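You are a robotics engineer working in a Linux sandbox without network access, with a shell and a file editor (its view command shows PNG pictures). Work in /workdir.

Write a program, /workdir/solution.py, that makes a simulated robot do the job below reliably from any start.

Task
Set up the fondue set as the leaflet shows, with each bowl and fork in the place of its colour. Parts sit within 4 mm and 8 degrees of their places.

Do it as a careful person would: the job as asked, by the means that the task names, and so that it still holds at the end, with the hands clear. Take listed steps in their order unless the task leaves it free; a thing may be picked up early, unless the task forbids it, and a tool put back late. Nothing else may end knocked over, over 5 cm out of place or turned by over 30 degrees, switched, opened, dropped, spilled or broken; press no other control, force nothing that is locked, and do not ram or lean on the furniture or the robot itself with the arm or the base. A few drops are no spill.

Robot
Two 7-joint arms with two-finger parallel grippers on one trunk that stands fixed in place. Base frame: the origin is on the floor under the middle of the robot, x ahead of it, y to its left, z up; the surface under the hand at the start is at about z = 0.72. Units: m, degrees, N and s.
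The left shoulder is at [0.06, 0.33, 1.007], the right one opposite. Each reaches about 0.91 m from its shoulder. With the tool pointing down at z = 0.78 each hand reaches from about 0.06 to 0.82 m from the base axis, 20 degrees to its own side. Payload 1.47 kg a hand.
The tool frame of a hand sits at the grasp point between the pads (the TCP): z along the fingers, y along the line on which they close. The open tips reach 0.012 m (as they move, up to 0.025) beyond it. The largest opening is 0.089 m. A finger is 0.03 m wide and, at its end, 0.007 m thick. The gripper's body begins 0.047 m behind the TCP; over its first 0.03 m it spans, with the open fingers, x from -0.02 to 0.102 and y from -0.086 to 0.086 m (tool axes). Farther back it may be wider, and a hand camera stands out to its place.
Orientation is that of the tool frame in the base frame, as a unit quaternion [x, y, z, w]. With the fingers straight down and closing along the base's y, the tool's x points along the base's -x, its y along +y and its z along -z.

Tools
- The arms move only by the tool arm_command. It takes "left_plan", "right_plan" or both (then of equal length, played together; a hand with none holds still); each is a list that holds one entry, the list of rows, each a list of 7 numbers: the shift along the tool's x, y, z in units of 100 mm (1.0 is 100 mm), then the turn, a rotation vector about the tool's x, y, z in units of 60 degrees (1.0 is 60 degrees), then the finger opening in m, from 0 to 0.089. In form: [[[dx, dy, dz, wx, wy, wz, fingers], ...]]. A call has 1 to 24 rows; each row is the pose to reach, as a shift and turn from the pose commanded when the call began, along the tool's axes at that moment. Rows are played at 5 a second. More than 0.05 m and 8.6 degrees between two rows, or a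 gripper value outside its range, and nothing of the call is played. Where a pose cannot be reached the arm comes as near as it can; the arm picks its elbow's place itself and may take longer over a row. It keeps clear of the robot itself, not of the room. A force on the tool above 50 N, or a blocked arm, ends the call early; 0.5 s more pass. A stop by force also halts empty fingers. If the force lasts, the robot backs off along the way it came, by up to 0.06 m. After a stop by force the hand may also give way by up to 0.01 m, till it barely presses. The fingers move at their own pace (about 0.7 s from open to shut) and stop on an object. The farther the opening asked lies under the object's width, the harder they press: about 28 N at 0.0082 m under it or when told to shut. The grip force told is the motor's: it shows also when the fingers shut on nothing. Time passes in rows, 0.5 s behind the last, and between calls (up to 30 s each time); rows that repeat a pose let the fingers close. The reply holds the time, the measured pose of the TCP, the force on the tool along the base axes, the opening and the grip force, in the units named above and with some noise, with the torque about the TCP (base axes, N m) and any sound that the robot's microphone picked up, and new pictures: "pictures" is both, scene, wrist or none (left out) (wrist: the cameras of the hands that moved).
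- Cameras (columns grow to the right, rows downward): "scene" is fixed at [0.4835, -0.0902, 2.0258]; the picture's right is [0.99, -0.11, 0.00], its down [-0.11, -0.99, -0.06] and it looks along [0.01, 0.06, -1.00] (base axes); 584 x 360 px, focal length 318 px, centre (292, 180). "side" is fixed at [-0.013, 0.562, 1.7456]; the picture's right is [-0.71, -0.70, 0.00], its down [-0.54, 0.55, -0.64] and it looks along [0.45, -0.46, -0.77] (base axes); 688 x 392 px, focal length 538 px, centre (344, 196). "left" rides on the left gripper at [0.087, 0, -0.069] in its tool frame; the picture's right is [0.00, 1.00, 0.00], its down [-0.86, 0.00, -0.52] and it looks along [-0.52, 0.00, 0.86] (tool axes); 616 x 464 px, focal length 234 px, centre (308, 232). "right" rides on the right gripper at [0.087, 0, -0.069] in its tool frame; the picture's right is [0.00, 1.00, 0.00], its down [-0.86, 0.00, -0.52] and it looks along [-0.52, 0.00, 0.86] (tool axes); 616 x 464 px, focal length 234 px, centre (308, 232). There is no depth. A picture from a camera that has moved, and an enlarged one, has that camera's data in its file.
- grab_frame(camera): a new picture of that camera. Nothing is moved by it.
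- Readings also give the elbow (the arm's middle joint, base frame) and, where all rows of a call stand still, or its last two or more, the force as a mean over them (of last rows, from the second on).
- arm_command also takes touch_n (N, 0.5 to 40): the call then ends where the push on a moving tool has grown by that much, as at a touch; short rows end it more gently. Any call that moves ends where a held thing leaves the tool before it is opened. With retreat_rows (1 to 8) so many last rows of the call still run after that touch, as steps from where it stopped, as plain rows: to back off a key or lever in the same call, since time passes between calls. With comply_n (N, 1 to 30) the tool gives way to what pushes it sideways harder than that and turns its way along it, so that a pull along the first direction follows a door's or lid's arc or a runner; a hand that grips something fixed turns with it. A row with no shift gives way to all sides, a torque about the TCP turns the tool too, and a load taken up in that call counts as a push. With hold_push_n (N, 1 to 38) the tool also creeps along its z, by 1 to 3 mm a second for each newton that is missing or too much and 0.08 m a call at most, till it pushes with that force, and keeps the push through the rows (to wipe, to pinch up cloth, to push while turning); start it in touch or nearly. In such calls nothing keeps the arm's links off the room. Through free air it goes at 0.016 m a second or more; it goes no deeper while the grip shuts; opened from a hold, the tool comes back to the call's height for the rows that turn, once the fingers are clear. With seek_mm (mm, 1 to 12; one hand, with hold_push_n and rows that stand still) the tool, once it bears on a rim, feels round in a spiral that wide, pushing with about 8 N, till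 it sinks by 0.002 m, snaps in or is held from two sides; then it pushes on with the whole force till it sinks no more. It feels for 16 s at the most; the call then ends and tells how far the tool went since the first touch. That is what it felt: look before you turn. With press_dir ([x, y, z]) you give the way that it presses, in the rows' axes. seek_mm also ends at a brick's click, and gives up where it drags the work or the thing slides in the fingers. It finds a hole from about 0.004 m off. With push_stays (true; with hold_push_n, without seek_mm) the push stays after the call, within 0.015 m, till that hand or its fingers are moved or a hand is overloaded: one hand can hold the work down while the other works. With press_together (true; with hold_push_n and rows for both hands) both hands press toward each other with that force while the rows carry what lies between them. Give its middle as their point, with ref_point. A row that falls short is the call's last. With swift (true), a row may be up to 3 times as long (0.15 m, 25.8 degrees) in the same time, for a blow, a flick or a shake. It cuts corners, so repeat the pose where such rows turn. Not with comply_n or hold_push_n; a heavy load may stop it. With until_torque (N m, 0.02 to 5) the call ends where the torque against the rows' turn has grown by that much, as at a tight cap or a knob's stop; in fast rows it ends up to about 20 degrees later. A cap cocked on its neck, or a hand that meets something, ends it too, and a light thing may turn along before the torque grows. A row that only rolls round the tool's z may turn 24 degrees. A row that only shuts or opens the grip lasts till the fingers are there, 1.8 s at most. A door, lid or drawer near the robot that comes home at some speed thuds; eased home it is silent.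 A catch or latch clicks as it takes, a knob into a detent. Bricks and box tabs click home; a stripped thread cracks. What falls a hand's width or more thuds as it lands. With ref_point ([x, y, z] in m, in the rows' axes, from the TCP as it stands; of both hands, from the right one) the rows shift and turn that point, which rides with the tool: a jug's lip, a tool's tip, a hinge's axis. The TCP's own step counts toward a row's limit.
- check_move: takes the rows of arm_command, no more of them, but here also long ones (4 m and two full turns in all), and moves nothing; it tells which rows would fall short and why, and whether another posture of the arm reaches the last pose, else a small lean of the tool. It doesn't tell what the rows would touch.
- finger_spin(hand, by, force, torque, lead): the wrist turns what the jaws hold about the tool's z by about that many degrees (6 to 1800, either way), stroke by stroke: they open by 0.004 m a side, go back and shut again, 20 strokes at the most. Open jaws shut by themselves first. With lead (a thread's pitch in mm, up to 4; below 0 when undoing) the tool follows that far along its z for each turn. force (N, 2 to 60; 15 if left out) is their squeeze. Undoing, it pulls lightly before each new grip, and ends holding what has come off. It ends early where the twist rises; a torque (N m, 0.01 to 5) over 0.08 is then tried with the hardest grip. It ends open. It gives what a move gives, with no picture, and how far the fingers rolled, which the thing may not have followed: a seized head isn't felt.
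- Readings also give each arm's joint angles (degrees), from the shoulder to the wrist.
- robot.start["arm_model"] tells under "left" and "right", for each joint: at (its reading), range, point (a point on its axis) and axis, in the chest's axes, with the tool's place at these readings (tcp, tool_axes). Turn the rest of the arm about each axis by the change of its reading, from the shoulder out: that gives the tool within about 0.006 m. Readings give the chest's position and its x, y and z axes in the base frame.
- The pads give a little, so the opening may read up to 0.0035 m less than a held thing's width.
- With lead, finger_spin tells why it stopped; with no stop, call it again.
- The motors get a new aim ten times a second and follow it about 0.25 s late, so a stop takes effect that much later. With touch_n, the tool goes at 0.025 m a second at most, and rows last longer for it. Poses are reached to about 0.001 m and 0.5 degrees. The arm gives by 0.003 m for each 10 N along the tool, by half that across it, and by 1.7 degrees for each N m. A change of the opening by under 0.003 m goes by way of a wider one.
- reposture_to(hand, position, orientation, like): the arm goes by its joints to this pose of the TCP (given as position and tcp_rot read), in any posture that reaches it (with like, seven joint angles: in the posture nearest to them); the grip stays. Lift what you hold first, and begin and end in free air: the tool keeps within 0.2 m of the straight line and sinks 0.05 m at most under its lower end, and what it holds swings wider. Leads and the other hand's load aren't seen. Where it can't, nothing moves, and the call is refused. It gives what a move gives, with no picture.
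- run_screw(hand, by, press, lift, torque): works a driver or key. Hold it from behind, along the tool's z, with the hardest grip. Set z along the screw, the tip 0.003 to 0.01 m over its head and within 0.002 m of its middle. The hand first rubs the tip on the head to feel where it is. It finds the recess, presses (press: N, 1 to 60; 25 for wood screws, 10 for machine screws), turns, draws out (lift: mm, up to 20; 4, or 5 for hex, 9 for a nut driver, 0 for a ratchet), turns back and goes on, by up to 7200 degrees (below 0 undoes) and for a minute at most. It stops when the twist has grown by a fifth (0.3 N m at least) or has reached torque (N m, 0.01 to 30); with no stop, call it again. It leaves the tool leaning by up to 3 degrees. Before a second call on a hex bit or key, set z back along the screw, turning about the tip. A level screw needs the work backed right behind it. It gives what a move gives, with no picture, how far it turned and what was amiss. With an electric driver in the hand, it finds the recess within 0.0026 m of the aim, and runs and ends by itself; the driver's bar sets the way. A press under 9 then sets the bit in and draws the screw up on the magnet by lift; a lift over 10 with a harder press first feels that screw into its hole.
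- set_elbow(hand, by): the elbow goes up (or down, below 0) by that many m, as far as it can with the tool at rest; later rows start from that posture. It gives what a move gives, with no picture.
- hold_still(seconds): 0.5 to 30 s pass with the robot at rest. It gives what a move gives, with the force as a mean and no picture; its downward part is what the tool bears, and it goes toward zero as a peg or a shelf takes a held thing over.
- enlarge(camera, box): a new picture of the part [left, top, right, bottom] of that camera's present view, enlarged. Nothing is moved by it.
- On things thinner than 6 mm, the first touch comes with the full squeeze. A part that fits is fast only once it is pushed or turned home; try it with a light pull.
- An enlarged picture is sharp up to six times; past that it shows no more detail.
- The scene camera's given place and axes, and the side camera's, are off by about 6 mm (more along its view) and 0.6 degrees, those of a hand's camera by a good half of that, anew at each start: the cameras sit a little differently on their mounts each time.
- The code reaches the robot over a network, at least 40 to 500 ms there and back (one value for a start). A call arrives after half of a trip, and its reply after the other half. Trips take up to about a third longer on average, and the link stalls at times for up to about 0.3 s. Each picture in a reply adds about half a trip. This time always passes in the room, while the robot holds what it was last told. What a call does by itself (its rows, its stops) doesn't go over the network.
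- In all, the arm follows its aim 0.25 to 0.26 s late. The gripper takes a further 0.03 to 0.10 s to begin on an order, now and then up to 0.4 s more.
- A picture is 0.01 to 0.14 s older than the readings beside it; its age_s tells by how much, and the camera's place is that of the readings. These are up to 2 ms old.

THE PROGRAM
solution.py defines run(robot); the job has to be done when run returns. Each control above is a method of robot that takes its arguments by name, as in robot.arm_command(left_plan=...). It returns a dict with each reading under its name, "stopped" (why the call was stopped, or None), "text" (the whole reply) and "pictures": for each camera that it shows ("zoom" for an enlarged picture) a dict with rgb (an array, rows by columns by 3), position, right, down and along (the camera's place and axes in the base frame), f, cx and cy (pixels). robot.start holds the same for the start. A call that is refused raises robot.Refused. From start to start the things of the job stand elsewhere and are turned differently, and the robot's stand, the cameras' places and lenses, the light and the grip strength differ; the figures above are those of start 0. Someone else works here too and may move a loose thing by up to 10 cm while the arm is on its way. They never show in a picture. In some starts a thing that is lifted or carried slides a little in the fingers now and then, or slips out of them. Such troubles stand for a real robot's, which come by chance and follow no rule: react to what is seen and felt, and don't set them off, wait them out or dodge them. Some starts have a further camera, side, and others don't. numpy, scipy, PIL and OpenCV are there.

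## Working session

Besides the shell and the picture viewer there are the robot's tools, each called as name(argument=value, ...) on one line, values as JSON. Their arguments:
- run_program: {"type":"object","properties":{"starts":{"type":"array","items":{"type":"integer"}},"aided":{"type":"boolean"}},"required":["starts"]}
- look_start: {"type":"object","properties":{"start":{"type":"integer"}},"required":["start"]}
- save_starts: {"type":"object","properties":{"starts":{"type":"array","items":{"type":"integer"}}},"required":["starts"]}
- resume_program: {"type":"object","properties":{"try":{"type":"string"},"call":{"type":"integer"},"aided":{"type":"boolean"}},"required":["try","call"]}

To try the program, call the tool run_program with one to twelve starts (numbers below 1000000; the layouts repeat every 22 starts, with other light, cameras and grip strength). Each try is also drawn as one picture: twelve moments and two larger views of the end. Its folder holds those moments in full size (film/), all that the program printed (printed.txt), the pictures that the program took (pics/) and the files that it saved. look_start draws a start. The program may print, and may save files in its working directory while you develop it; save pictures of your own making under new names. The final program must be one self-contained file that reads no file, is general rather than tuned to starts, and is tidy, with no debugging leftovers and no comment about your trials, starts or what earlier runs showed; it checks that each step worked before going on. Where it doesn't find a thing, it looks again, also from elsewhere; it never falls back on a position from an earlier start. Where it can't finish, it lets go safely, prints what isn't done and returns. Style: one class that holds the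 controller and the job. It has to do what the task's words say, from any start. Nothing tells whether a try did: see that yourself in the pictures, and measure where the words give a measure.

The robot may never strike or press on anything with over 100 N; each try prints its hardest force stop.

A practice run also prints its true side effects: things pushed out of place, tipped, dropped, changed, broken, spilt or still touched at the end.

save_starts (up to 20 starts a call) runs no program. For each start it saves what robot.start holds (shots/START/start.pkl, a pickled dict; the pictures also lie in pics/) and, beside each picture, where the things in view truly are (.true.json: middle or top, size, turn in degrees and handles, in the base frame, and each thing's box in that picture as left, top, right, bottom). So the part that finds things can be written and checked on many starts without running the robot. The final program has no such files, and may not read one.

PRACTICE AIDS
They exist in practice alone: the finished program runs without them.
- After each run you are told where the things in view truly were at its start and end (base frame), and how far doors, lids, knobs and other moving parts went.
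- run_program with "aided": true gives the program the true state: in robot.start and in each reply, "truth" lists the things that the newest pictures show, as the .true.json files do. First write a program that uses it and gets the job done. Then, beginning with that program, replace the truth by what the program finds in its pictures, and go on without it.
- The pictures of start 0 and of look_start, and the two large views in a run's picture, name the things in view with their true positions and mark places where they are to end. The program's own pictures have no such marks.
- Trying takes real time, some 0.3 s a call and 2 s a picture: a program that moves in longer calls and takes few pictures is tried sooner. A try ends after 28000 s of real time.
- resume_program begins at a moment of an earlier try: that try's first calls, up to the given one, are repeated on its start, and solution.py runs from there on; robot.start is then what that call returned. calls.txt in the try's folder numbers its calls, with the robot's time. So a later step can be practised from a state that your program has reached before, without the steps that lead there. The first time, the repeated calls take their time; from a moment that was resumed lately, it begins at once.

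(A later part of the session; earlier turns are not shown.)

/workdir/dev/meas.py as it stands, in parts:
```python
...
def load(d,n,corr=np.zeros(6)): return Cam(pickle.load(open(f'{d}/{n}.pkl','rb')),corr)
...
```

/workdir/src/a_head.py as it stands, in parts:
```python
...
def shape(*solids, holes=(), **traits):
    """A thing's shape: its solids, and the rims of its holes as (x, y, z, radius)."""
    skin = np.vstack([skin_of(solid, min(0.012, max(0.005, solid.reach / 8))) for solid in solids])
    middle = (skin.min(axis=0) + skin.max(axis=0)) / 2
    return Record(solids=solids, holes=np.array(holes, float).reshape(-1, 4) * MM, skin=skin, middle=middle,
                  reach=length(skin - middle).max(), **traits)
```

```bash
cd /workdir; ls; cat src/a_head.py
```

```text
dev
pics
runs
shots
solution.py
src
start0
"""Sets up the fondue set as its leaflet shows.

Every thing is known by its shape. The hand cameras find the things by fitting their outlines to the
edges in the pictures; grasps and paths are planned against those shapes. Each part is measured again
before it is gripped, while it is held and after it is let go.

Poses are 4 x 4 matrices in the base frame. Shapes are written in mm, all else is in m and degrees.
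"""
import functools
import itertools
from types import SimpleNamespace as Record

import cv2
import numpy as np
from scipy.optimize import least_squares
from scipy.spatial import Delaunay
from scipy.spatial.transform import Rotation

MM = 0.001
TABLE = 0.72
UP = np.array([0.0, 0.0, 1.0])
HANDS = ('right', 'left')
WIDEST = 0.089


# ---------------------------------------------------------------- poses

def pose(at=(0, 0, 0), axes='z', angles=0.0):
    """The pose at a point, turned by Euler angles."""
    result = np.eye(4)
    result[:3, :3] = Rotation.from_euler(axes, angles, degrees=True).as_matrix()
    result[:3, 3] = at
    return result


def nudge(change):
    """The pose made of a shift and a rotation vector in radians."""
    result = np.eye(4)
    result[:3, :3] = cv2.Rodrigues(np.array(change[3:], float))[0]
    result[:3, 3] = change[:3]
    return result


def shifted(place, by):
    result = np.array(place)
    result[..., :3, 3] += by
    return result


def apply(place, points):
    return points @ place[:3, :3].T + place[:3, 3]


def unapply(place, points):
    return (points - place[:3, 3]) @ place[:3, :3]


def between(first, second):
    """The second pose in the axes of the first."""
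    return np.linalg.inv(first) @ second


def length(vectors):
    return np.sqrt(np.einsum('...i,...i', vectors, vectors))


def unit(vectors):
    return vectors / np.maximum(length(vectors), 1e-12)[..., None]


def angle(first, second):
    return np.degrees(np.arccos(np.clip(np.einsum('...i,...i', unit(first), unit(second)), -1, 1)))


def turn_of(place):
    return np.degrees(Rotation.from_matrix(place[:3, :3]).as_rotvec())


def heading(vectors):
    return np.degrees(np.arctan2(vectors[..., 1], vectors[..., 0]))


def wrapped(degrees, period=360):
    return (degrees + period / 2) % period - period / 2


def tool_pose(coordinates):
    """Tool poses from x, y, z, the heading of the camera's side, the fingers' lean to that side and their roll."""
    coordinates = np.asarray(coordinates, float)
    result = np.zeros(coordinates.shape[:-1] + (4, 4))
    turn = Rotation.from_euler('ZYX', coordinates[..., 3:] * [1, -1, 1], degrees=True)
    result[..., :3, :3] = turn.as_matrix() * [1, -1, -1]
    result[..., :3, 3] = coordinates[..., :3]
    result[..., 3, 3] = 1
    return result


def glide(start, end, step=0.03):
    """Poses on the straight way from one pose to another, without the first."""
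    turn = np.radians(turn_of(between(start, end)))
    shift = end[:3, 3] - start[:3, 3]
    count = int(max(1, np.ceil(length(shift) / step), np.ceil(np.degrees(length(turn)) / 7)))
    return [shifted(start @ nudge(np.r_[0, 0, 0, turn * part]), shift * part)
            for part in np.arange(1, count + 1) / count]


# ---------------------------------------------------------------- solids

def block(low, high, corner=0, place=np.eye(4)):
    """A box between two corners; its upright edges are rounded by corner."""
    low, high = np.minimum(low, high) * MM, np.maximum(low, high) * MM
    half = (high - low) / 2
    return Record(place=place @ pose((low + high) / 2), half=half, reach=length(half), corner=corner * MM, profile=None)


def turned(profile, place=np.eye(4)):
    """A solid of revolution about z from its (radius, height) outline, which runs outward from below."""
    profile = np.array(profile, float) * MM
    middle = (profile[:, 1].min() + profile[:, 1].max()) / 2
    profile[:, 1] -= middle
    half = profile.max(axis=0)[[0, 0, 1]]
    cell, border = 0.2 * MM, 30 * MM
    corner = np.array([-half[0] - border, -half[2] - border])
    columns, rows = np.ceil(-2 * corner / cell).astype(int)
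    inside = np.zeros((rows, columns), np.uint8)
    for side in (1, -1):
        cv2.fillPoly(inside, [np.round((profile * [side, 1] - corner) / cell).astype(np.int32)], 1)
    field = cv2.distanceTransform(1 - inside, cv2.DIST_L2, 5) - cv2.distanceTransform(inside, cv2.DIST_L2, 5)
    return Record(place=place @ pose((0, 0, middle)), half=half, reach=np.hypot(half[0], half[2]), profile=profile,
                  field=(field + 1) * cell, cell=cell, origin=corner)


def rod(radius, height, place=np.eye(4)):
    return turned([(0, 0), (radius, 0), (radius, height), (0, height)], place)


def distance_to(solid, points):
    """Signed distances of points, given in the solid's own axes."""
    if solid.profile is None:
        beyond = np.abs(points) - solid.half
        return length(np.maximum(beyond, 0)) + np.minimum(beyond.max(axis=-1), 0)
    cells = (np.stack([np.hypot(points[..., 0], points[..., 1]), points[..., 2]], -1) - solid.origin) / solid.cell
    within = np.clip(cells, 0, np.array(solid.field.shape[::-1]) - 1)
    index = (within + 0.5).astype(int)
    return solid.field[index[..., 1], index[..., 0]] + length(cells - within) * solid.cell


def hides(solid, points, eye, margin):
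    """Which of the points the solid, grown by the margin, hides from the eye; all in the solid's own axes."""
    rays = eye - points
    with np.errstate(divide='ignore', invalid='ignore'):
        low, high = (-solid.half - margin - points) / rays, (solid.half + margin - points) / rays
    enter = np.maximum(np.fmin(low, high).max(axis=1), 0)
    leave = np.minimum(np.fmax(low, high).min(axis=1), 1)
    hit = enter < leave
    if solid.profile is not None and hit.any():
        steps = np.linspace(enter[hit], leave[hit], 40, axis=1)
        hit[hit] = (distance_to(solid, points[hit, None] + steps[..., None] * rays[hit, None]) < margin).any(axis=1)
    return hit


def circle(radius, centre, spacing):
    """Points of a level circle with their tangents."""
    turns = np.linspace(0, 2 * np.pi, max(12, int(2 * np.pi * radius / spacing)), endpoint=False)
    outward = np.c_[np.cos(turns), np.sin(turns), 0 * turns]
    return outward * radius + centre, np.cross(UP, outward)


def line(start, end, spacing):
    """Points of a line with their tangents."""
    count = int(round(length(end - start) / spacing))
    parts = (np.arange(count) + 0.5) / max(count, 1)
    return start + parts[:, None] * (end - start), np.tile(unit(end - start), (count, 1))


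def edges_of(solid, eye, spacing):
    """The creases and contours of a solid as seen from the eye, as pieces of points and tangents."""
    if solid.profile is None:
        for axis, first, second in itertools.product(range(2 if solid.corner else 3), (-1, 1), (-1, 1)):
            along = np.eye(3)[axis] * (solid.half[axis] - solid.corner)
            middle = np.roll([0, first, second], axis) * solid.half
            yield line(middle - along, middle + along, spacing)
        return
    corners = solid.profile
    sides = np.roll(corners, -1, axis=0) - corners
    normals = unit(sides[:, ::-1] * [1, -1])
    for (radius, height), side, normal, earlier in zip(corners, sides, normals, np.roll(normals, 1, axis=0)):
        if radius > 0:
            points, tangents = circle(radius, UP * height, spacing)
            facing = [np.einsum('ij,ij->i', np.c_[points[:, :2] / radius * n[0], np.full(len(points), n[1])],
                                eye - points) > 0 for n in (earlier, normal)]
            convex = earlier[0] * normal[1] - earlier[1] * normal[0] > 0
            shown = (facing[0] != facing[1]) & convex | facing[0] & facing[1] & (angle(earlier, normal) > 70)
            yield points[shown], tangents[shown]
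        if normal[0] > 0.1:
            cosine = (radius - normal[1] * (eye[2] - height) / normal[0]) / max(np.hypot(*eye[:2]), 1e-9)
            for turn in np.arccos(cosine) * np.array([-1, 1]) + np.arctan2(eye[1], eye[0]) if abs(cosine) < 1 else ():
                plane = np.array([[np.cos(turn), np.sin(turn), 0], UP])
                yield line(np.array([radius, height]) @ plane, (np.array([radius, height]) + side) @ plane, spacing)


def skin_of(solid, spacing):
    """Points spread over the surface of a solid, in the axes of the thing that it belongs to."""
    if solid.profile is None:
        ticks = [np.linspace(-half, half, int(np.ceil(2 * half / spacing)) + 1) for half in solid.half]
        points = np.stack(np.meshgrid(*ticks), -1).reshape(-1, 3)
        return apply(solid.place, points[np.isclose(np.abs(points), solid.half).any(axis=1)])
    rings = [corner for start, end in zip(solid.profile[:-1], solid.profile[1:])
             for corner in np.linspace(start, end, int(np.ceil(length(end - start) / spacing)), endpoint=False)]
    return apply(solid.place, np.vstack([circle(radius, UP * height, spacing)[0] for radius, height in rings if radius]))


def shape(*solids, holes=(), **traits):
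    """A thing's shape: its solids, and the rims of its holes as (x, y, z, radius)."""
    skin = np.vstack([skin_of(solid, min(0.012, max(0.005, solid.reach / 8))) for solid in solids])
    middle = (skin.min(axis=0) + skin.max(axis=0)) / 2
    return Record(solids=solids, holes=np.array(holes, float).reshape(-1, 4) * MM, skin=skin, middle=middle,
                  reach=length(skin - middle).max(), **traits)
```

```bash
cd /workdir; cat src/b_shapes.py src/c_arm.py; cat dev/collect.py; cat dev/tab.py
```

```text
# ---------------------------------------------------------------- the set

LEG_HOLES = [(47 * np.cos(turn), 47 * np.sin(turn)) for turn in np.radians([90, 210, 330])]
BOWL_RECESSES = [(-112, -42), (-112, 42), (112, 42), (112, -42)]
RAIL_HOLES = [(-72, 105), (-24, 105), (24, 105), (72, 105)]
RACK_LEGS = [(-105, -75), (-50, -75), (5, -75)]
RACK_FORKS = [(120, -75), (120, -25), (120, 25), (120, 75)]
SHEET = pose(axes='y', angles=30)

SHAPES = {
    'board': shape(block((-150, -85, 0), (150, 125, 24), 20), block((-110, 93, 104), (110, 117, 118), 5),
                   *(rod(5, 80, pose((x * MM, 0.105, 0.024))) for x in (-100, 100)),
                   holes=[(0, 0, 24, 23.75)] + [(*at, 24, 6.7) for at in LEG_HOLES]
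                   + [(*at, 24, 21.5) for at in BOWL_RECESSES] + [(*at, 118, 4.55) for at in RAIL_HOLES]),
    'rack': shape(block((-135, -110, 0), (135, 110, 8)), block((-125, -89, 8), (24, -61, 26), 3),
                  block((108, -99, 99), (132, 99, 112), 2),
                  *(block((108, side * 91, 8), (132, side * 99, 99)) for side in (-1, 1))),
    'tray': shape(block((-136, -129, 0), (136, 129, 8)),
                  *(block((19, y - 3, 8), (113, y + 3, 20)) for y in (98.5, 43.5)),
                  *(block((34, y - 3, 8), (114, y + 3, 20)) for y in (-36, -96))),
    'leaflet': shape(block((0, -210, 0), (3, 210, 305), place=SHEET)),
    'cup': shape(turned([(0, 0), (21.5, 0), (22.5, 1), (22.5, 24), (19.8, 24), (19.8, 16), (0, 16)])),
    'tea light': shape(turned([(0, 0), (18, 0), (19, 1), (19, 16), (0, 16)])),
    'leg': shape(turned([(0, 0), (5, 0), (6, 1), (6, 69), (4, 69), (4, 75), (3, 76), (0, 76)])),
    'ring': shape(turned([(36, 0), (59, 0), (59, 8), (36, 8), (36, 0)]), holes=[(*at, 8, 5) for at in LEG_HOLES]),
    'bowl': shape(turned([(0, 0), (19, 0), (20, 1), (20, 12), (27, 22), (27, 42), (24, 42), (24, 23), (17, 14), (0, 14)])),
    'fork': shape(turned([(0, 24), (2, 24), (2, 70), (3, 70), (4.2, 72), (4.2, 86), (6.5, 86), (6.5, 154),
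                          (4.5, 156), (0, 156)]), block((-3.3, -0.7, 0), (3.3, 0.7, 24))),
    'pot': shape(turned([(0, 0), (33, 0), (34, 1), (34, 6), (39, 6), (46, 11), (55, 30), (55, 60), (51, 60), (51, 30),
                         (43, 14), (0, 14)]),
                 turned([(0, 55), (8, 55), (8, 95), (9.5, 115), (7, 118), (0, 118)], pose((0, 0, 0.041), 'x', 90))),
    'lid': shape(turned([(0, 0), (49.5, 0), (50.5, 1), (50.5, 8), (56, 8), (56, 12), (35, 17), (8, 19), (8, 23),
                         (13, 27), (13, 39), (10, 42), (0, 42)])),
}


# ---------------------------------------------------------------- the robot's build

UPPER_ARM, FOREARM, WRIST = (0.0525, 0.293), (0.0775, 0.3425), (0.076, 0.247)
PAD_WIDTH = 0.033
PALM = (block((-24, -53, -47), (31, 53, -85)), block((-34, -51, -85), (37, 51, -152)),
        block((-57, -17, -83), (-30, 17, -118)), rod(40, 150, pose((0, 0, -0.30))))
CAMERA_MOUNT = (block((-13, -13, -13), (13, 13, 13), place=pose((0.094, 0, -0.083), 'y', -31)),
                block((-36, -4, -4), (36, 4, 4), place=pose((0.064, 0, -0.104), 'y', -33)))
PALM_SKIN = np.vstack([skin_of(solid, 0.012) for solid in PALM + CAMERA_MOUNT])


def fingertip(opening):
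    """How far the fingertips reach beyond the TCP."""
    return 0.012 - 0.042 + np.sqrt(0.055 ** 2 - (0.0355 - (WIDEST - opening) / 2) ** 2)


@functools.lru_cache(maxsize=None)
def fingers(opening_mm):
    """The solids and the skin of both fingers with their links, in the tool's axes."""
    face, tip, knuckle = opening_mm / 2, fingertip(opening_mm * MM) / MM, 55 + 0.38 * opening_mm
    solids = []
    for side in (-1, 1):
        solids += [block((-16.5, side * face, tip), (16.5, side * (face + 7), tip - 41)),
                   block((-9, side * (face + 7), tip - 8), (9, side * (face + 14), tip - 41)),
                   block((-16, side * (face + 2), tip - 41), (16, side * (face + 20), -47)),
                   block((-8, side * (face + 20), tip - 46), (8, side * (face + 34), -60)),
                   block((-8, side * (face + 20), tip - 56), (8, side * knuckle, -85))]
    return solids, np.vstack([skin_of(solid, 0.008) for solid in solids])


def arm_posture(shoulder, tools):
    """The joint angles, wrist, elbow and stretch of an arm that reaches the tool poses with its elbow on top."""
    upper, fore = np.hypot(*UPPER_ARM), np.hypot(*FOREARM)
    along, flange = tools[:, :3, 2], tools[:, :3, 3] - WRIST[1] * tools[:, :3, 2] - shoulder
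    forearm = unit((tools[:, :3, 3] - shoulder) * [1, 1, 0])
    for _ in range(6):
        wrist = flange + WRIST[0] * np.cross(unit(np.cross(forearm, along)), along)
        stretch = length(wrist)
        bend = np.arccos(np.clip((stretch ** 2 - upper ** 2 - fore ** 2) / (2 * upper * fore), -1, 1))
        swing = np.arctan2(wrist[:, 1], wrist[:, 0])
        rise = (np.arctan2(np.hypot(wrist[:, 0], wrist[:, 1]), wrist[:, 2])
                - np.arctan2(fore * np.sin(bend), upper + fore * np.cos(bend)))
        slope = rise + bend + np.arctan2(*FOREARM)
        forearm = np.c_[np.cos(swing) * np.sin(slope), np.sin(swing) * np.sin(slope), np.cos(slope)]
    hand = Rotation.from_euler('ZY', np.c_[swing, slope]).as_matrix().transpose(0, 2, 1) @ tools[:, :3, :3] * [-1, -1, 1]
    lift = rise - np.arctan2(*UPPER_ARM)
    joints = np.degrees(np.c_[swing, lift, 0 * swing, slope - lift, np.arctan2(hand[:, 1, 2], hand[:, 0, 2]),
                              np.arccos(np.clip(hand[:, 2, 2], -1, 1)), np.arctan2(hand[:, 2, 1], -hand[:, 2, 0])])
    if shoulder[1] > 0:
        joints[:, ::2] *= -1
    elbow = upper * np.c_[np.cos(swing) * np.sin(rise), np.sin(swing) * np.sin(rise), np.cos(rise)]
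    return Record(joints=joints, wrist=wrist + shoulder, elbow=elbow + shoulder, stretch=stretch)


def strain(posture):
    """How near postures are to the arm's limits: 0 when at ease, infinite beyond them."""
    joints = np.abs(posture.joints)
    near = np.maximum(0, [(posture.stretch - 0.59) / 0.052, (joints[:, 3] - 155) / 17, (joints[:, 4] - 50) / 50,
                          (35 - joints[:, 5]) / 22, (joints[:, 5] - 130) / 30, (joints[:, 6] - 110) / 45])
    return np.where(near.max(axis=0) > 1, np.inf, (near ** 2).sum(axis=0))


import pickle
class Collector:
    def __init__(self, robot):
        self.robot = robot; self.reading = dict(robot.start)
        self.shoulder = {h: np.array(robot.start['arm_model'][h]['point'][0]) + robot.start['chest position'] for h in HANDS}
        self.views = []
        self.mount = {}
        for h in HANDS:
            p = robot.start['pictures'][h]; C = np.eye(4); C[:3,:3] = np.array([p['right'],p['down'],p['along']]).T; C[:3,3] = p['position']
            self.mount[h] = between(self.tool(h), C)
    def tool(self, h):
        T = np.eye(4); T[:3,:3] = Rotation.from_quat(self.reading[h+'_tcp_rot']).as_matrix(); T[:3,3] = self.reading[h+'_position']; return T
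    def repo(self, h, T):
        q = arm_posture(self.shoulder[h], T[None]).joints[0]
        self.reading = self.robot.reposture_to(hand=h, position=T[:3,3].tolist(), orientation=Rotation.from_matrix(T[:3,:3]).as_quat().tolist(), like=q.tolist())
    def look(self, name, h, target, radius, dist, swing=0):
        target = np.array(target); az = heading(target-self.shoulder[h])
        c = np.array([[0,0,0,az+swing,l,0] for l in (0,10,20,30,40,50)], float); T = tool_pose(c)
        ray = np.array([-np.sin(np.radians(15)),0,np.cos(np.radians(15))])
        T[:,:3,3] = target - T[:,:3,:3] @ (ray*dist + self.mount[h][:3,3])
        cost = strain(arm_posture(self.shoulder[h], T)) + np.abs(c[:,4]-15)/30
        k = np.argmin(cost)
        if not np.isfinite(cost[k]): print('no view', name); return
        self.repo(h, T[k]); self.reading = self.robot.hold_still(seconds=0.5)
        P = unapply(self.tool(h) @ self.mount[h], circle(radius, target, 0.02)[0]); uv = P[:,:2]/P[:,2:]*233.5+[308,232]
        lo = np.maximum(uv.min(0), 0); hi = np.minimum(uv.max(0), [616,464])
        p = self.robot.enlarge(camera=h, box=[int(v) for v in (*lo, *hi)])['pictures']['zoom']
        p.update(hand=h, name=name, mount=self.mount[h], width=self.reading[h+'_width']); self.views.append(p)
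def run(robot):
    c = Collector(robot)
    truth = list(robot.start['truth'])
    B = [t for t in truth if t['name']=='fondue board'][0]['centre']; B = [B[0], B[1], 0.75]
    c.repo('left', tool_pose([0.33,0.55,1.12,30,0,0]))
    c.look('r_mid', 'right', [0.57,-0.06,0.73], 0.26, 0.46)
    r = robot.check_move(right_plan=[[[0,0,-0.3,0,0,0,0.05],[0,0,-0.6,0,0,0,0.05]]]); print({k:v for k,v in r.items()})
    r = robot.check_move(right_plan=[[[0.4*k,0,0,0,0,0,0.05] for k in range(1,12)]]); print({k:v for k,v in r.items()})
    for s in (-75, 0, 75): c.look(f'r_cal{s}', 'right', B, 0.17, 0.33, s)
    c.look('r_near', 'right', [0.42,-0.42,0.73], 0.24, 0.44)
    c.look('r_far', 'right', [0.71,-0.42,0.73], 0.24, 0.44)
    c.look('r_leaf', 'right', [0.85,0.0,0.82], 0.26, 0.45)
    c.repo('right', tool_pose([0.33,-0.55,1.12,-30,0,0]))
    for s in (-75, 0, 75): c.look(f'l_cal{s}', 'left', B, 0.17, 0.35, s)
    c.look('l_near', 'left', [0.44,0.26,0.73], 0.24, 0.44)
    c.look('l_far', 'left', [0.72,0.28,0.73], 0.22, 0.46)
    pickle.dump(c.views, open('views.pkl','wb'))
import json,glob,pickle,sys
def truth(s):
    out={}
    for f in sorted(glob.glob(f'shots/{s}/pics/*.true.json')):
        for t in json.load(open(f))['things']:
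            out[(t['name'],tuple(t['centre']))]=t
    return list(out.values())
if __name__=='__main__':
  for s in range(24):
    d=pickle.load(open(f'shots/{s}/start.pkl','rb'))
    print('---',s,list(d['pictures']),d['left_position'],d['right_position'], [ (p['f'],p['rgb'].shape[:2]) for p in d['pictures'].values()])
    print('  '+'; '.join(f"{t['name'].replace('fondue ','').replace(' dip','').replace('stand ','')} {t['centre'][0]:.3f},{t['centre'][1]:.3f},{t['centre'][2]:.3f}"+(f" y{t['yaw']:.0f}" if t['name'] in('fondue board','fondue pot','pot ring') else '')+(f" T{t['tilt']}" if t['tilt'] else '') for t in sorted(truth(s),key=lambda t:t['name'].split()[-1])))
```

View /workdir/start0/pics/000_scene.png

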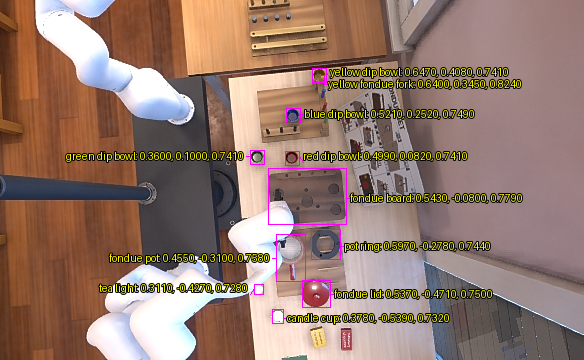

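```bash
cd /workdir; cat dev/montage.py; cat > dev/mv.py <<'E'
import pickle,sys,cv2,numpy as np
def mont(ims,cols=3,size=(616,464)):
    ims=[cv2.resize(i,size) if i.shape[1::-1]!=size else i for i in ims]
    while len(ims)%cols: ims.append(np.zeros_like(ims[0]))
    return np.vstack([np.hstack(ims[i:i+cols]) for i in range(0,len(ims),cols)])
def fitpad(i,size=(616,464)):
    o=np.zeros((size[1],size[0],3),np.uint8); s=min(size[0]/i.shape[1],size[1]/i.shape[0]); j=cv2.resize(i,None,fx=s,fy=s); o[:j.shape[0],:j.shape[1]]=j[:size[1],:size[0]]; return o
if __name__=='__main__':
    v=pickle.load(open(sys.argv[1],'rb'))
    ims=[]
    for p in v:
        if len(sys.argv)>2 and p['name'] not in sys.argv[2:]: continue
        i=fitpad(np.ascontiguousarray(p['rgb'])); cv2.putText(i,p['name']+f" f{p['f']:.0f}",(5,18),0,0.6,(255,255,0),2); ims.append(i)
    cv2.imwrite('/tmp/m.png',mont(ims)[...,::-1])
E
python dev/mv.py runs/010_start1/views.pkl r_mid r_cal0 r_near r_far r_leaf l_cal0 l_near l_far r_cal75; ls runs | tail -20; cat runs/010_start0/printed.txt | cut -c1-1500
```

```text
import sys,pickle,numpy as np,cv2
cam=sys.argv[1]; ss=[int(a) for a in sys.argv[2].split(',')]; cols=int(sys.argv[3])
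ims=[]
for s in ss:
    d=pickle.load(open(f'shots/{s}/start.pkl','rb'))
    if cam not in d['pictures']: print('no',cam,s); continue
    im=d['pictures'][cam]['rgb'][...,::-1].copy(); cv2.putText(im,str(s),(5,25),0,0.9,(0,255,255),2); ims.append(im)
while len(ims)%cols: ims.append(ims[0]*0)
cv2.imwrite('pics/mont.png',np.vstack([np.hstack(ims[i:i+cols]) for i in range(0,len(ims),cols)]))
002_start1
004_start0
005_start0
006_start0
007_start0
008_start0
009_start0
010_start0
010_start1
010_start10
010_start2
010_start3
010_start4
010_start5
010_start6
010_start7
010_start8
010_start9
{'stopped': None, 'text': 'every row is in reach', 'every row is in reach': '', 'truth': [{'name': 'fondue board', 'centre': [0.543, -0.08, 0.779], 'size': [0.3, 0.21, 0.118], 'yaw': -1.0, 'tilt': 0, 'foot_top_z': [0.72, 0.838]}, {'name': 'stand leg', 'centre': [0.415, 0.195, 0.768], 'size': [0.012, 0.012, 0.076], 'yaw': -90.0, 'tilt': 0, 'foot_top_z': [0.73, 0.806]}, {'name': 'stand leg', 'centre': [0.47, 0.195, 0.768], 'size': [0.012, 0.012, 0.076], 'yaw': -90.0, 'tilt': 0, 'foot_top_z': [0.73, 0.806]}, {'name': 'stand leg', 'centre': [0.525, 0.195, 0.768], 'size': [0.012, 0.012, 0.076], 'yaw': -90.0, 'tilt': 0, 'foot_top_z': [0.73, 0.806]}, {'name': 'candle cup', 'centre': [0.378, -0.539, 0.732], 'size': [0.045, 0.045, 0.024], 'yaw': 54.0, 'tilt': 0, 'foot_top_z': [0.72, 0.744]}, {'name': 'tea light', 'centre': [0.311, -0.427, 0.728], 'size': [0.038, 0.038, 0.016], 'yaw': -75.0, 'tilt': 0, 'foot_top_z': [0.72, 0.736]}, {'name': 'pot ring', 'centre': [0.597, -0.278, 0.744], 'size': [0.118, 0.118, 0.008], 'yaw': -90.0, 'tilt': 0, 'foot_top_z': [0.74, 0.748]}, {'name': 'fondue pot', 'centre': [0.455, -0.31, 0.758], 'size': [0.11, 0.173, 0.06], 'yaw': 0.0, 'tilt': 0, 'foot_top_z': [0.728, 0.788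]}, {'name': 'fondue lid', 'centre': [0.537, -0.471, 0.75], 'size': [0.112, 0.112, 0.042], 'yaw': -90.0, 'tilt': 12, 'foot_top_z': [0.717, 0.783]}, {'name': 'red dip bowl', 'centre': [0.499, 0.082, 0.741], 'size': [0.054, 0.054, 0.042], 'yaw': -45.0, 'tilt': 0, 'foot_top_z': [0.72, 0.762
{'stopped': None, 'text': 'right hand would fall short: row 4, 5, 6, 7, 8, 9, 10, 11 (row 4: the arm is stretched; short by 0.037 m and 0.0 degrees; no clear posture reaches the last pose from here)', 'right hand would fall short': 'row 4, 5, 6, 7, 8, 9, 10, 11 (row 4: the arm is stretched; short by 0.037 m and 0.0 degrees; no clear posture reaches the last pose from here)', 'truth': [{'name': 'fondue board', 'centre': [0.543, -0.08, 0.779], 'size': [0.3, 0.21, 0.118], 'yaw': -1.0, 'tilt': 0, 'foot_top_z': [0.72, 0.838]}, {'name': 'stand leg', 'centre': [0.415, 0.195, 0.768], 'size': [0.012, 0.012, 0.076], 'yaw': -90.0, 'tilt': 0, 'foot_top_z': [0.73, 0.806]}, {'name': 'stand leg', 'centre': [0.47, 0.195, 0.768], 'size': [0.012, 0.012, 0.076], 'yaw': -90.0, 'tilt': 0, 'foot_top_z': [0.73, 0.806]}, {'name': 'stand leg', 'centre': [0.525, 0.195, 0.768], 'size': [0.012, 0.012, 0.076], 'yaw': -90.0, 'tilt': 0, 'foot_top_z': [0.73, 0.806]}, {'name': 'candle cup', 'centre': [0.378, -0.539, 0.732], 'size': [0.045, 0.045, 0.024], 'yaw': 54.0, 'tilt': 0, 'foot_top_z': [0.72, 0.744]}, {'name': 'tea light', 'centre': [0.311, -0.427, 0.728], 'size': [0.038, 0.038, 0.016], 'yaw': -75.0, 'tilt': 0, 'foot_top_z': [0.72, 0.736]}, {'name': 'pot ring', 'centre': [0.597, -0.278, 0.744], 'size': [0.118, 0.118, 0.008], 'yaw': -90.0, 'tilt': 0, 'foot_top_z': [0.74, 0.748]}, {'name': 'fondue pot', 'centre': [0.455, -0.31, 0.758], 'size': [0.11, 0.173, 0.06], 'yaw': 0.0, 'tilt': 0, 'foot_top_z': [0.
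```

View /tmp/m.png

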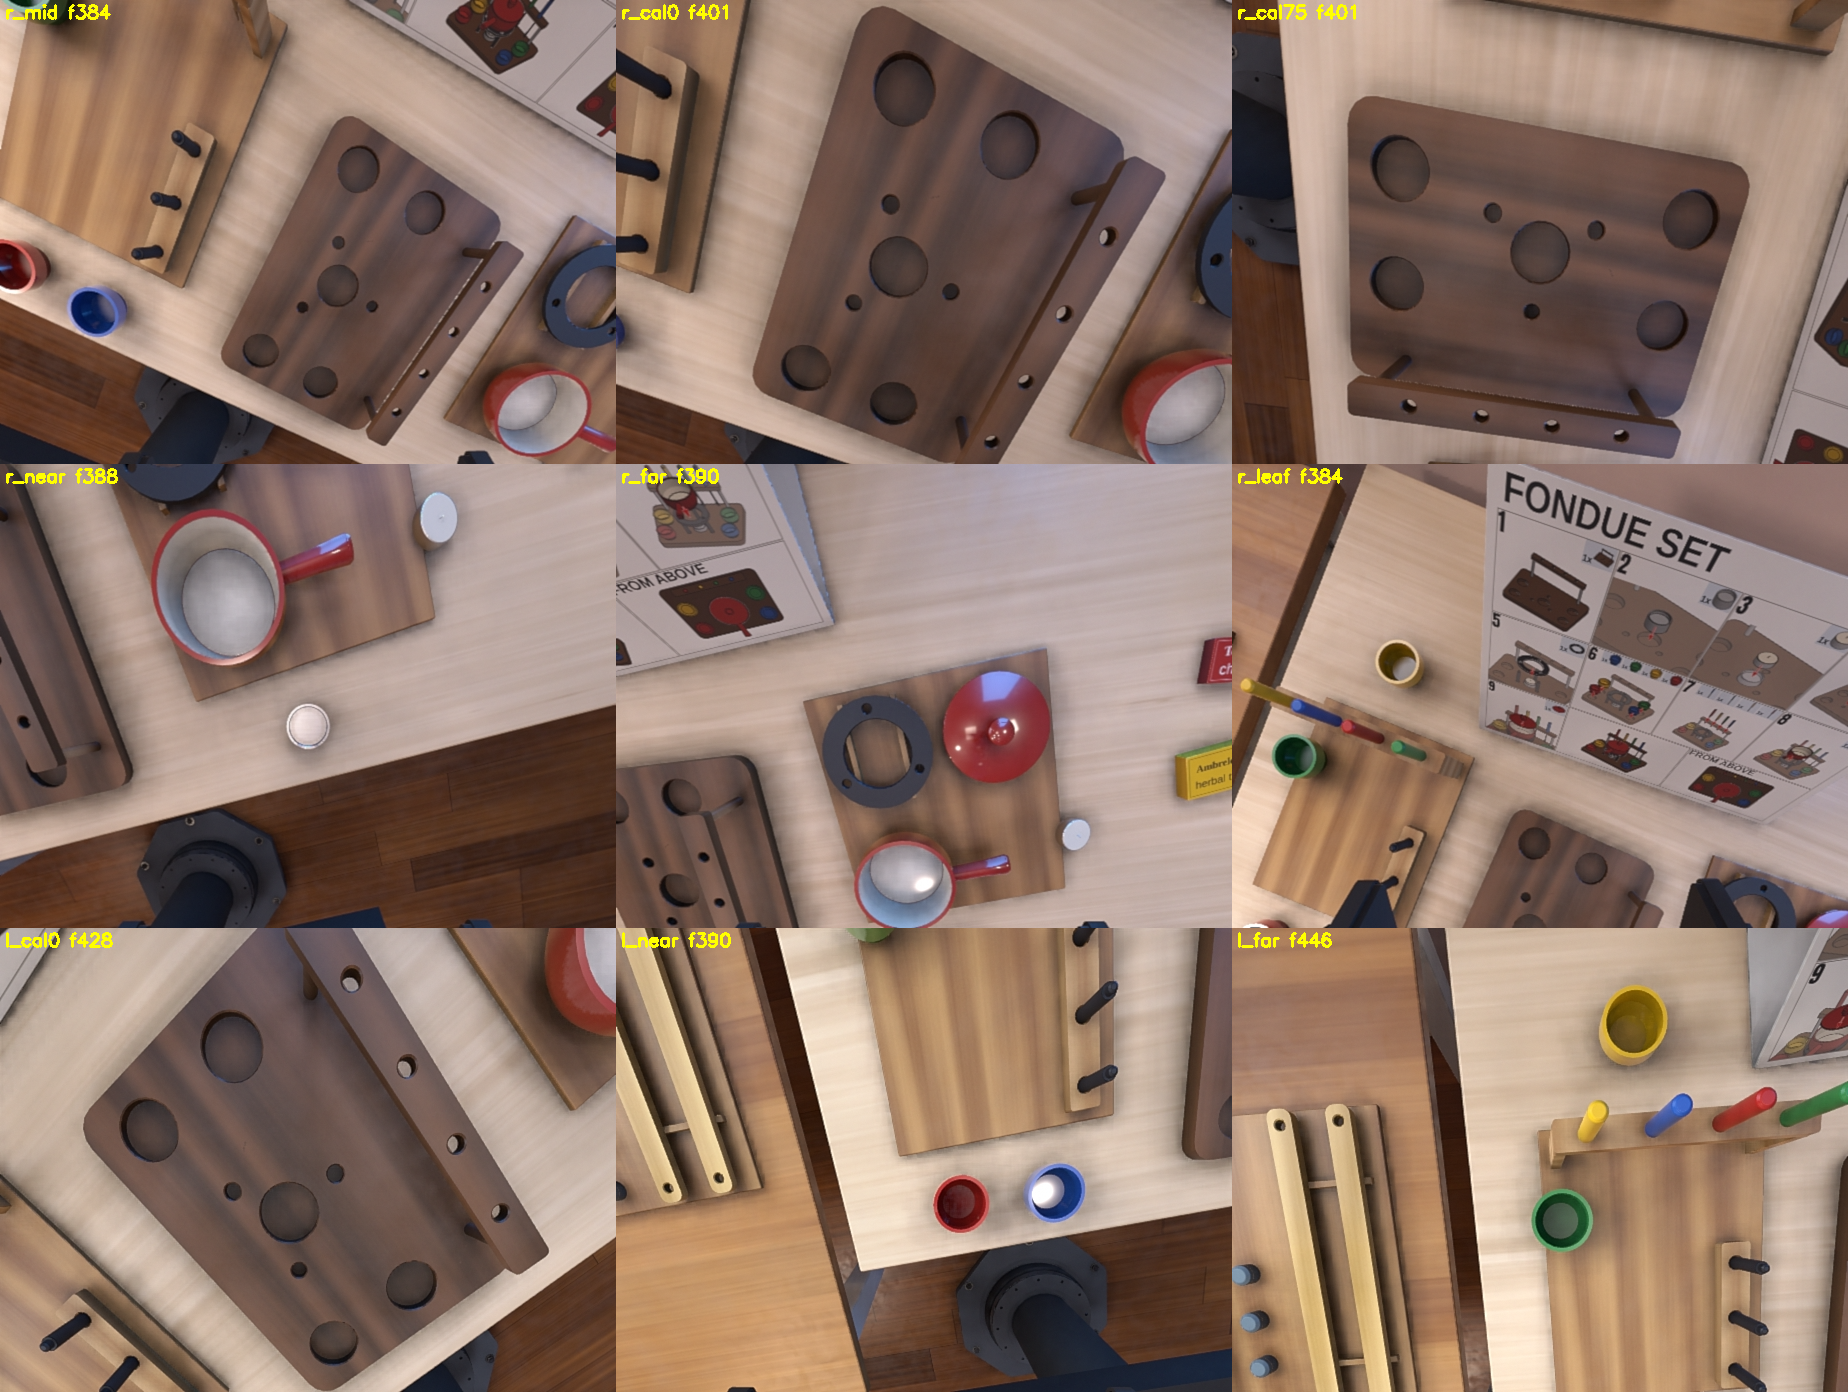

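```bash
cd /workdir; cat > /tmp/lf.py <<'E'
import pickle,sys,cv2,numpy as np
sys.path.insert(0,'dev'); from mv import mont
ims=[]
for s in range(11):
    v=pickle.load(open(f'runs/010_start{s}/views.pkl','rb'))
    p=[p for p in v if p['name']=='r_leaf'][0]
    i=np.ascontiguousarray(p['rgb']); cv2.putText(i,str(s),(5,18),0,0.6,(255,255,0),2); ims.append(i)
cv2.imwrite('/tmp/m.png',mont(ims,4,(616,464))[...,::-1])
E
python /tmp/lf.py
```

```text
(no output)
```

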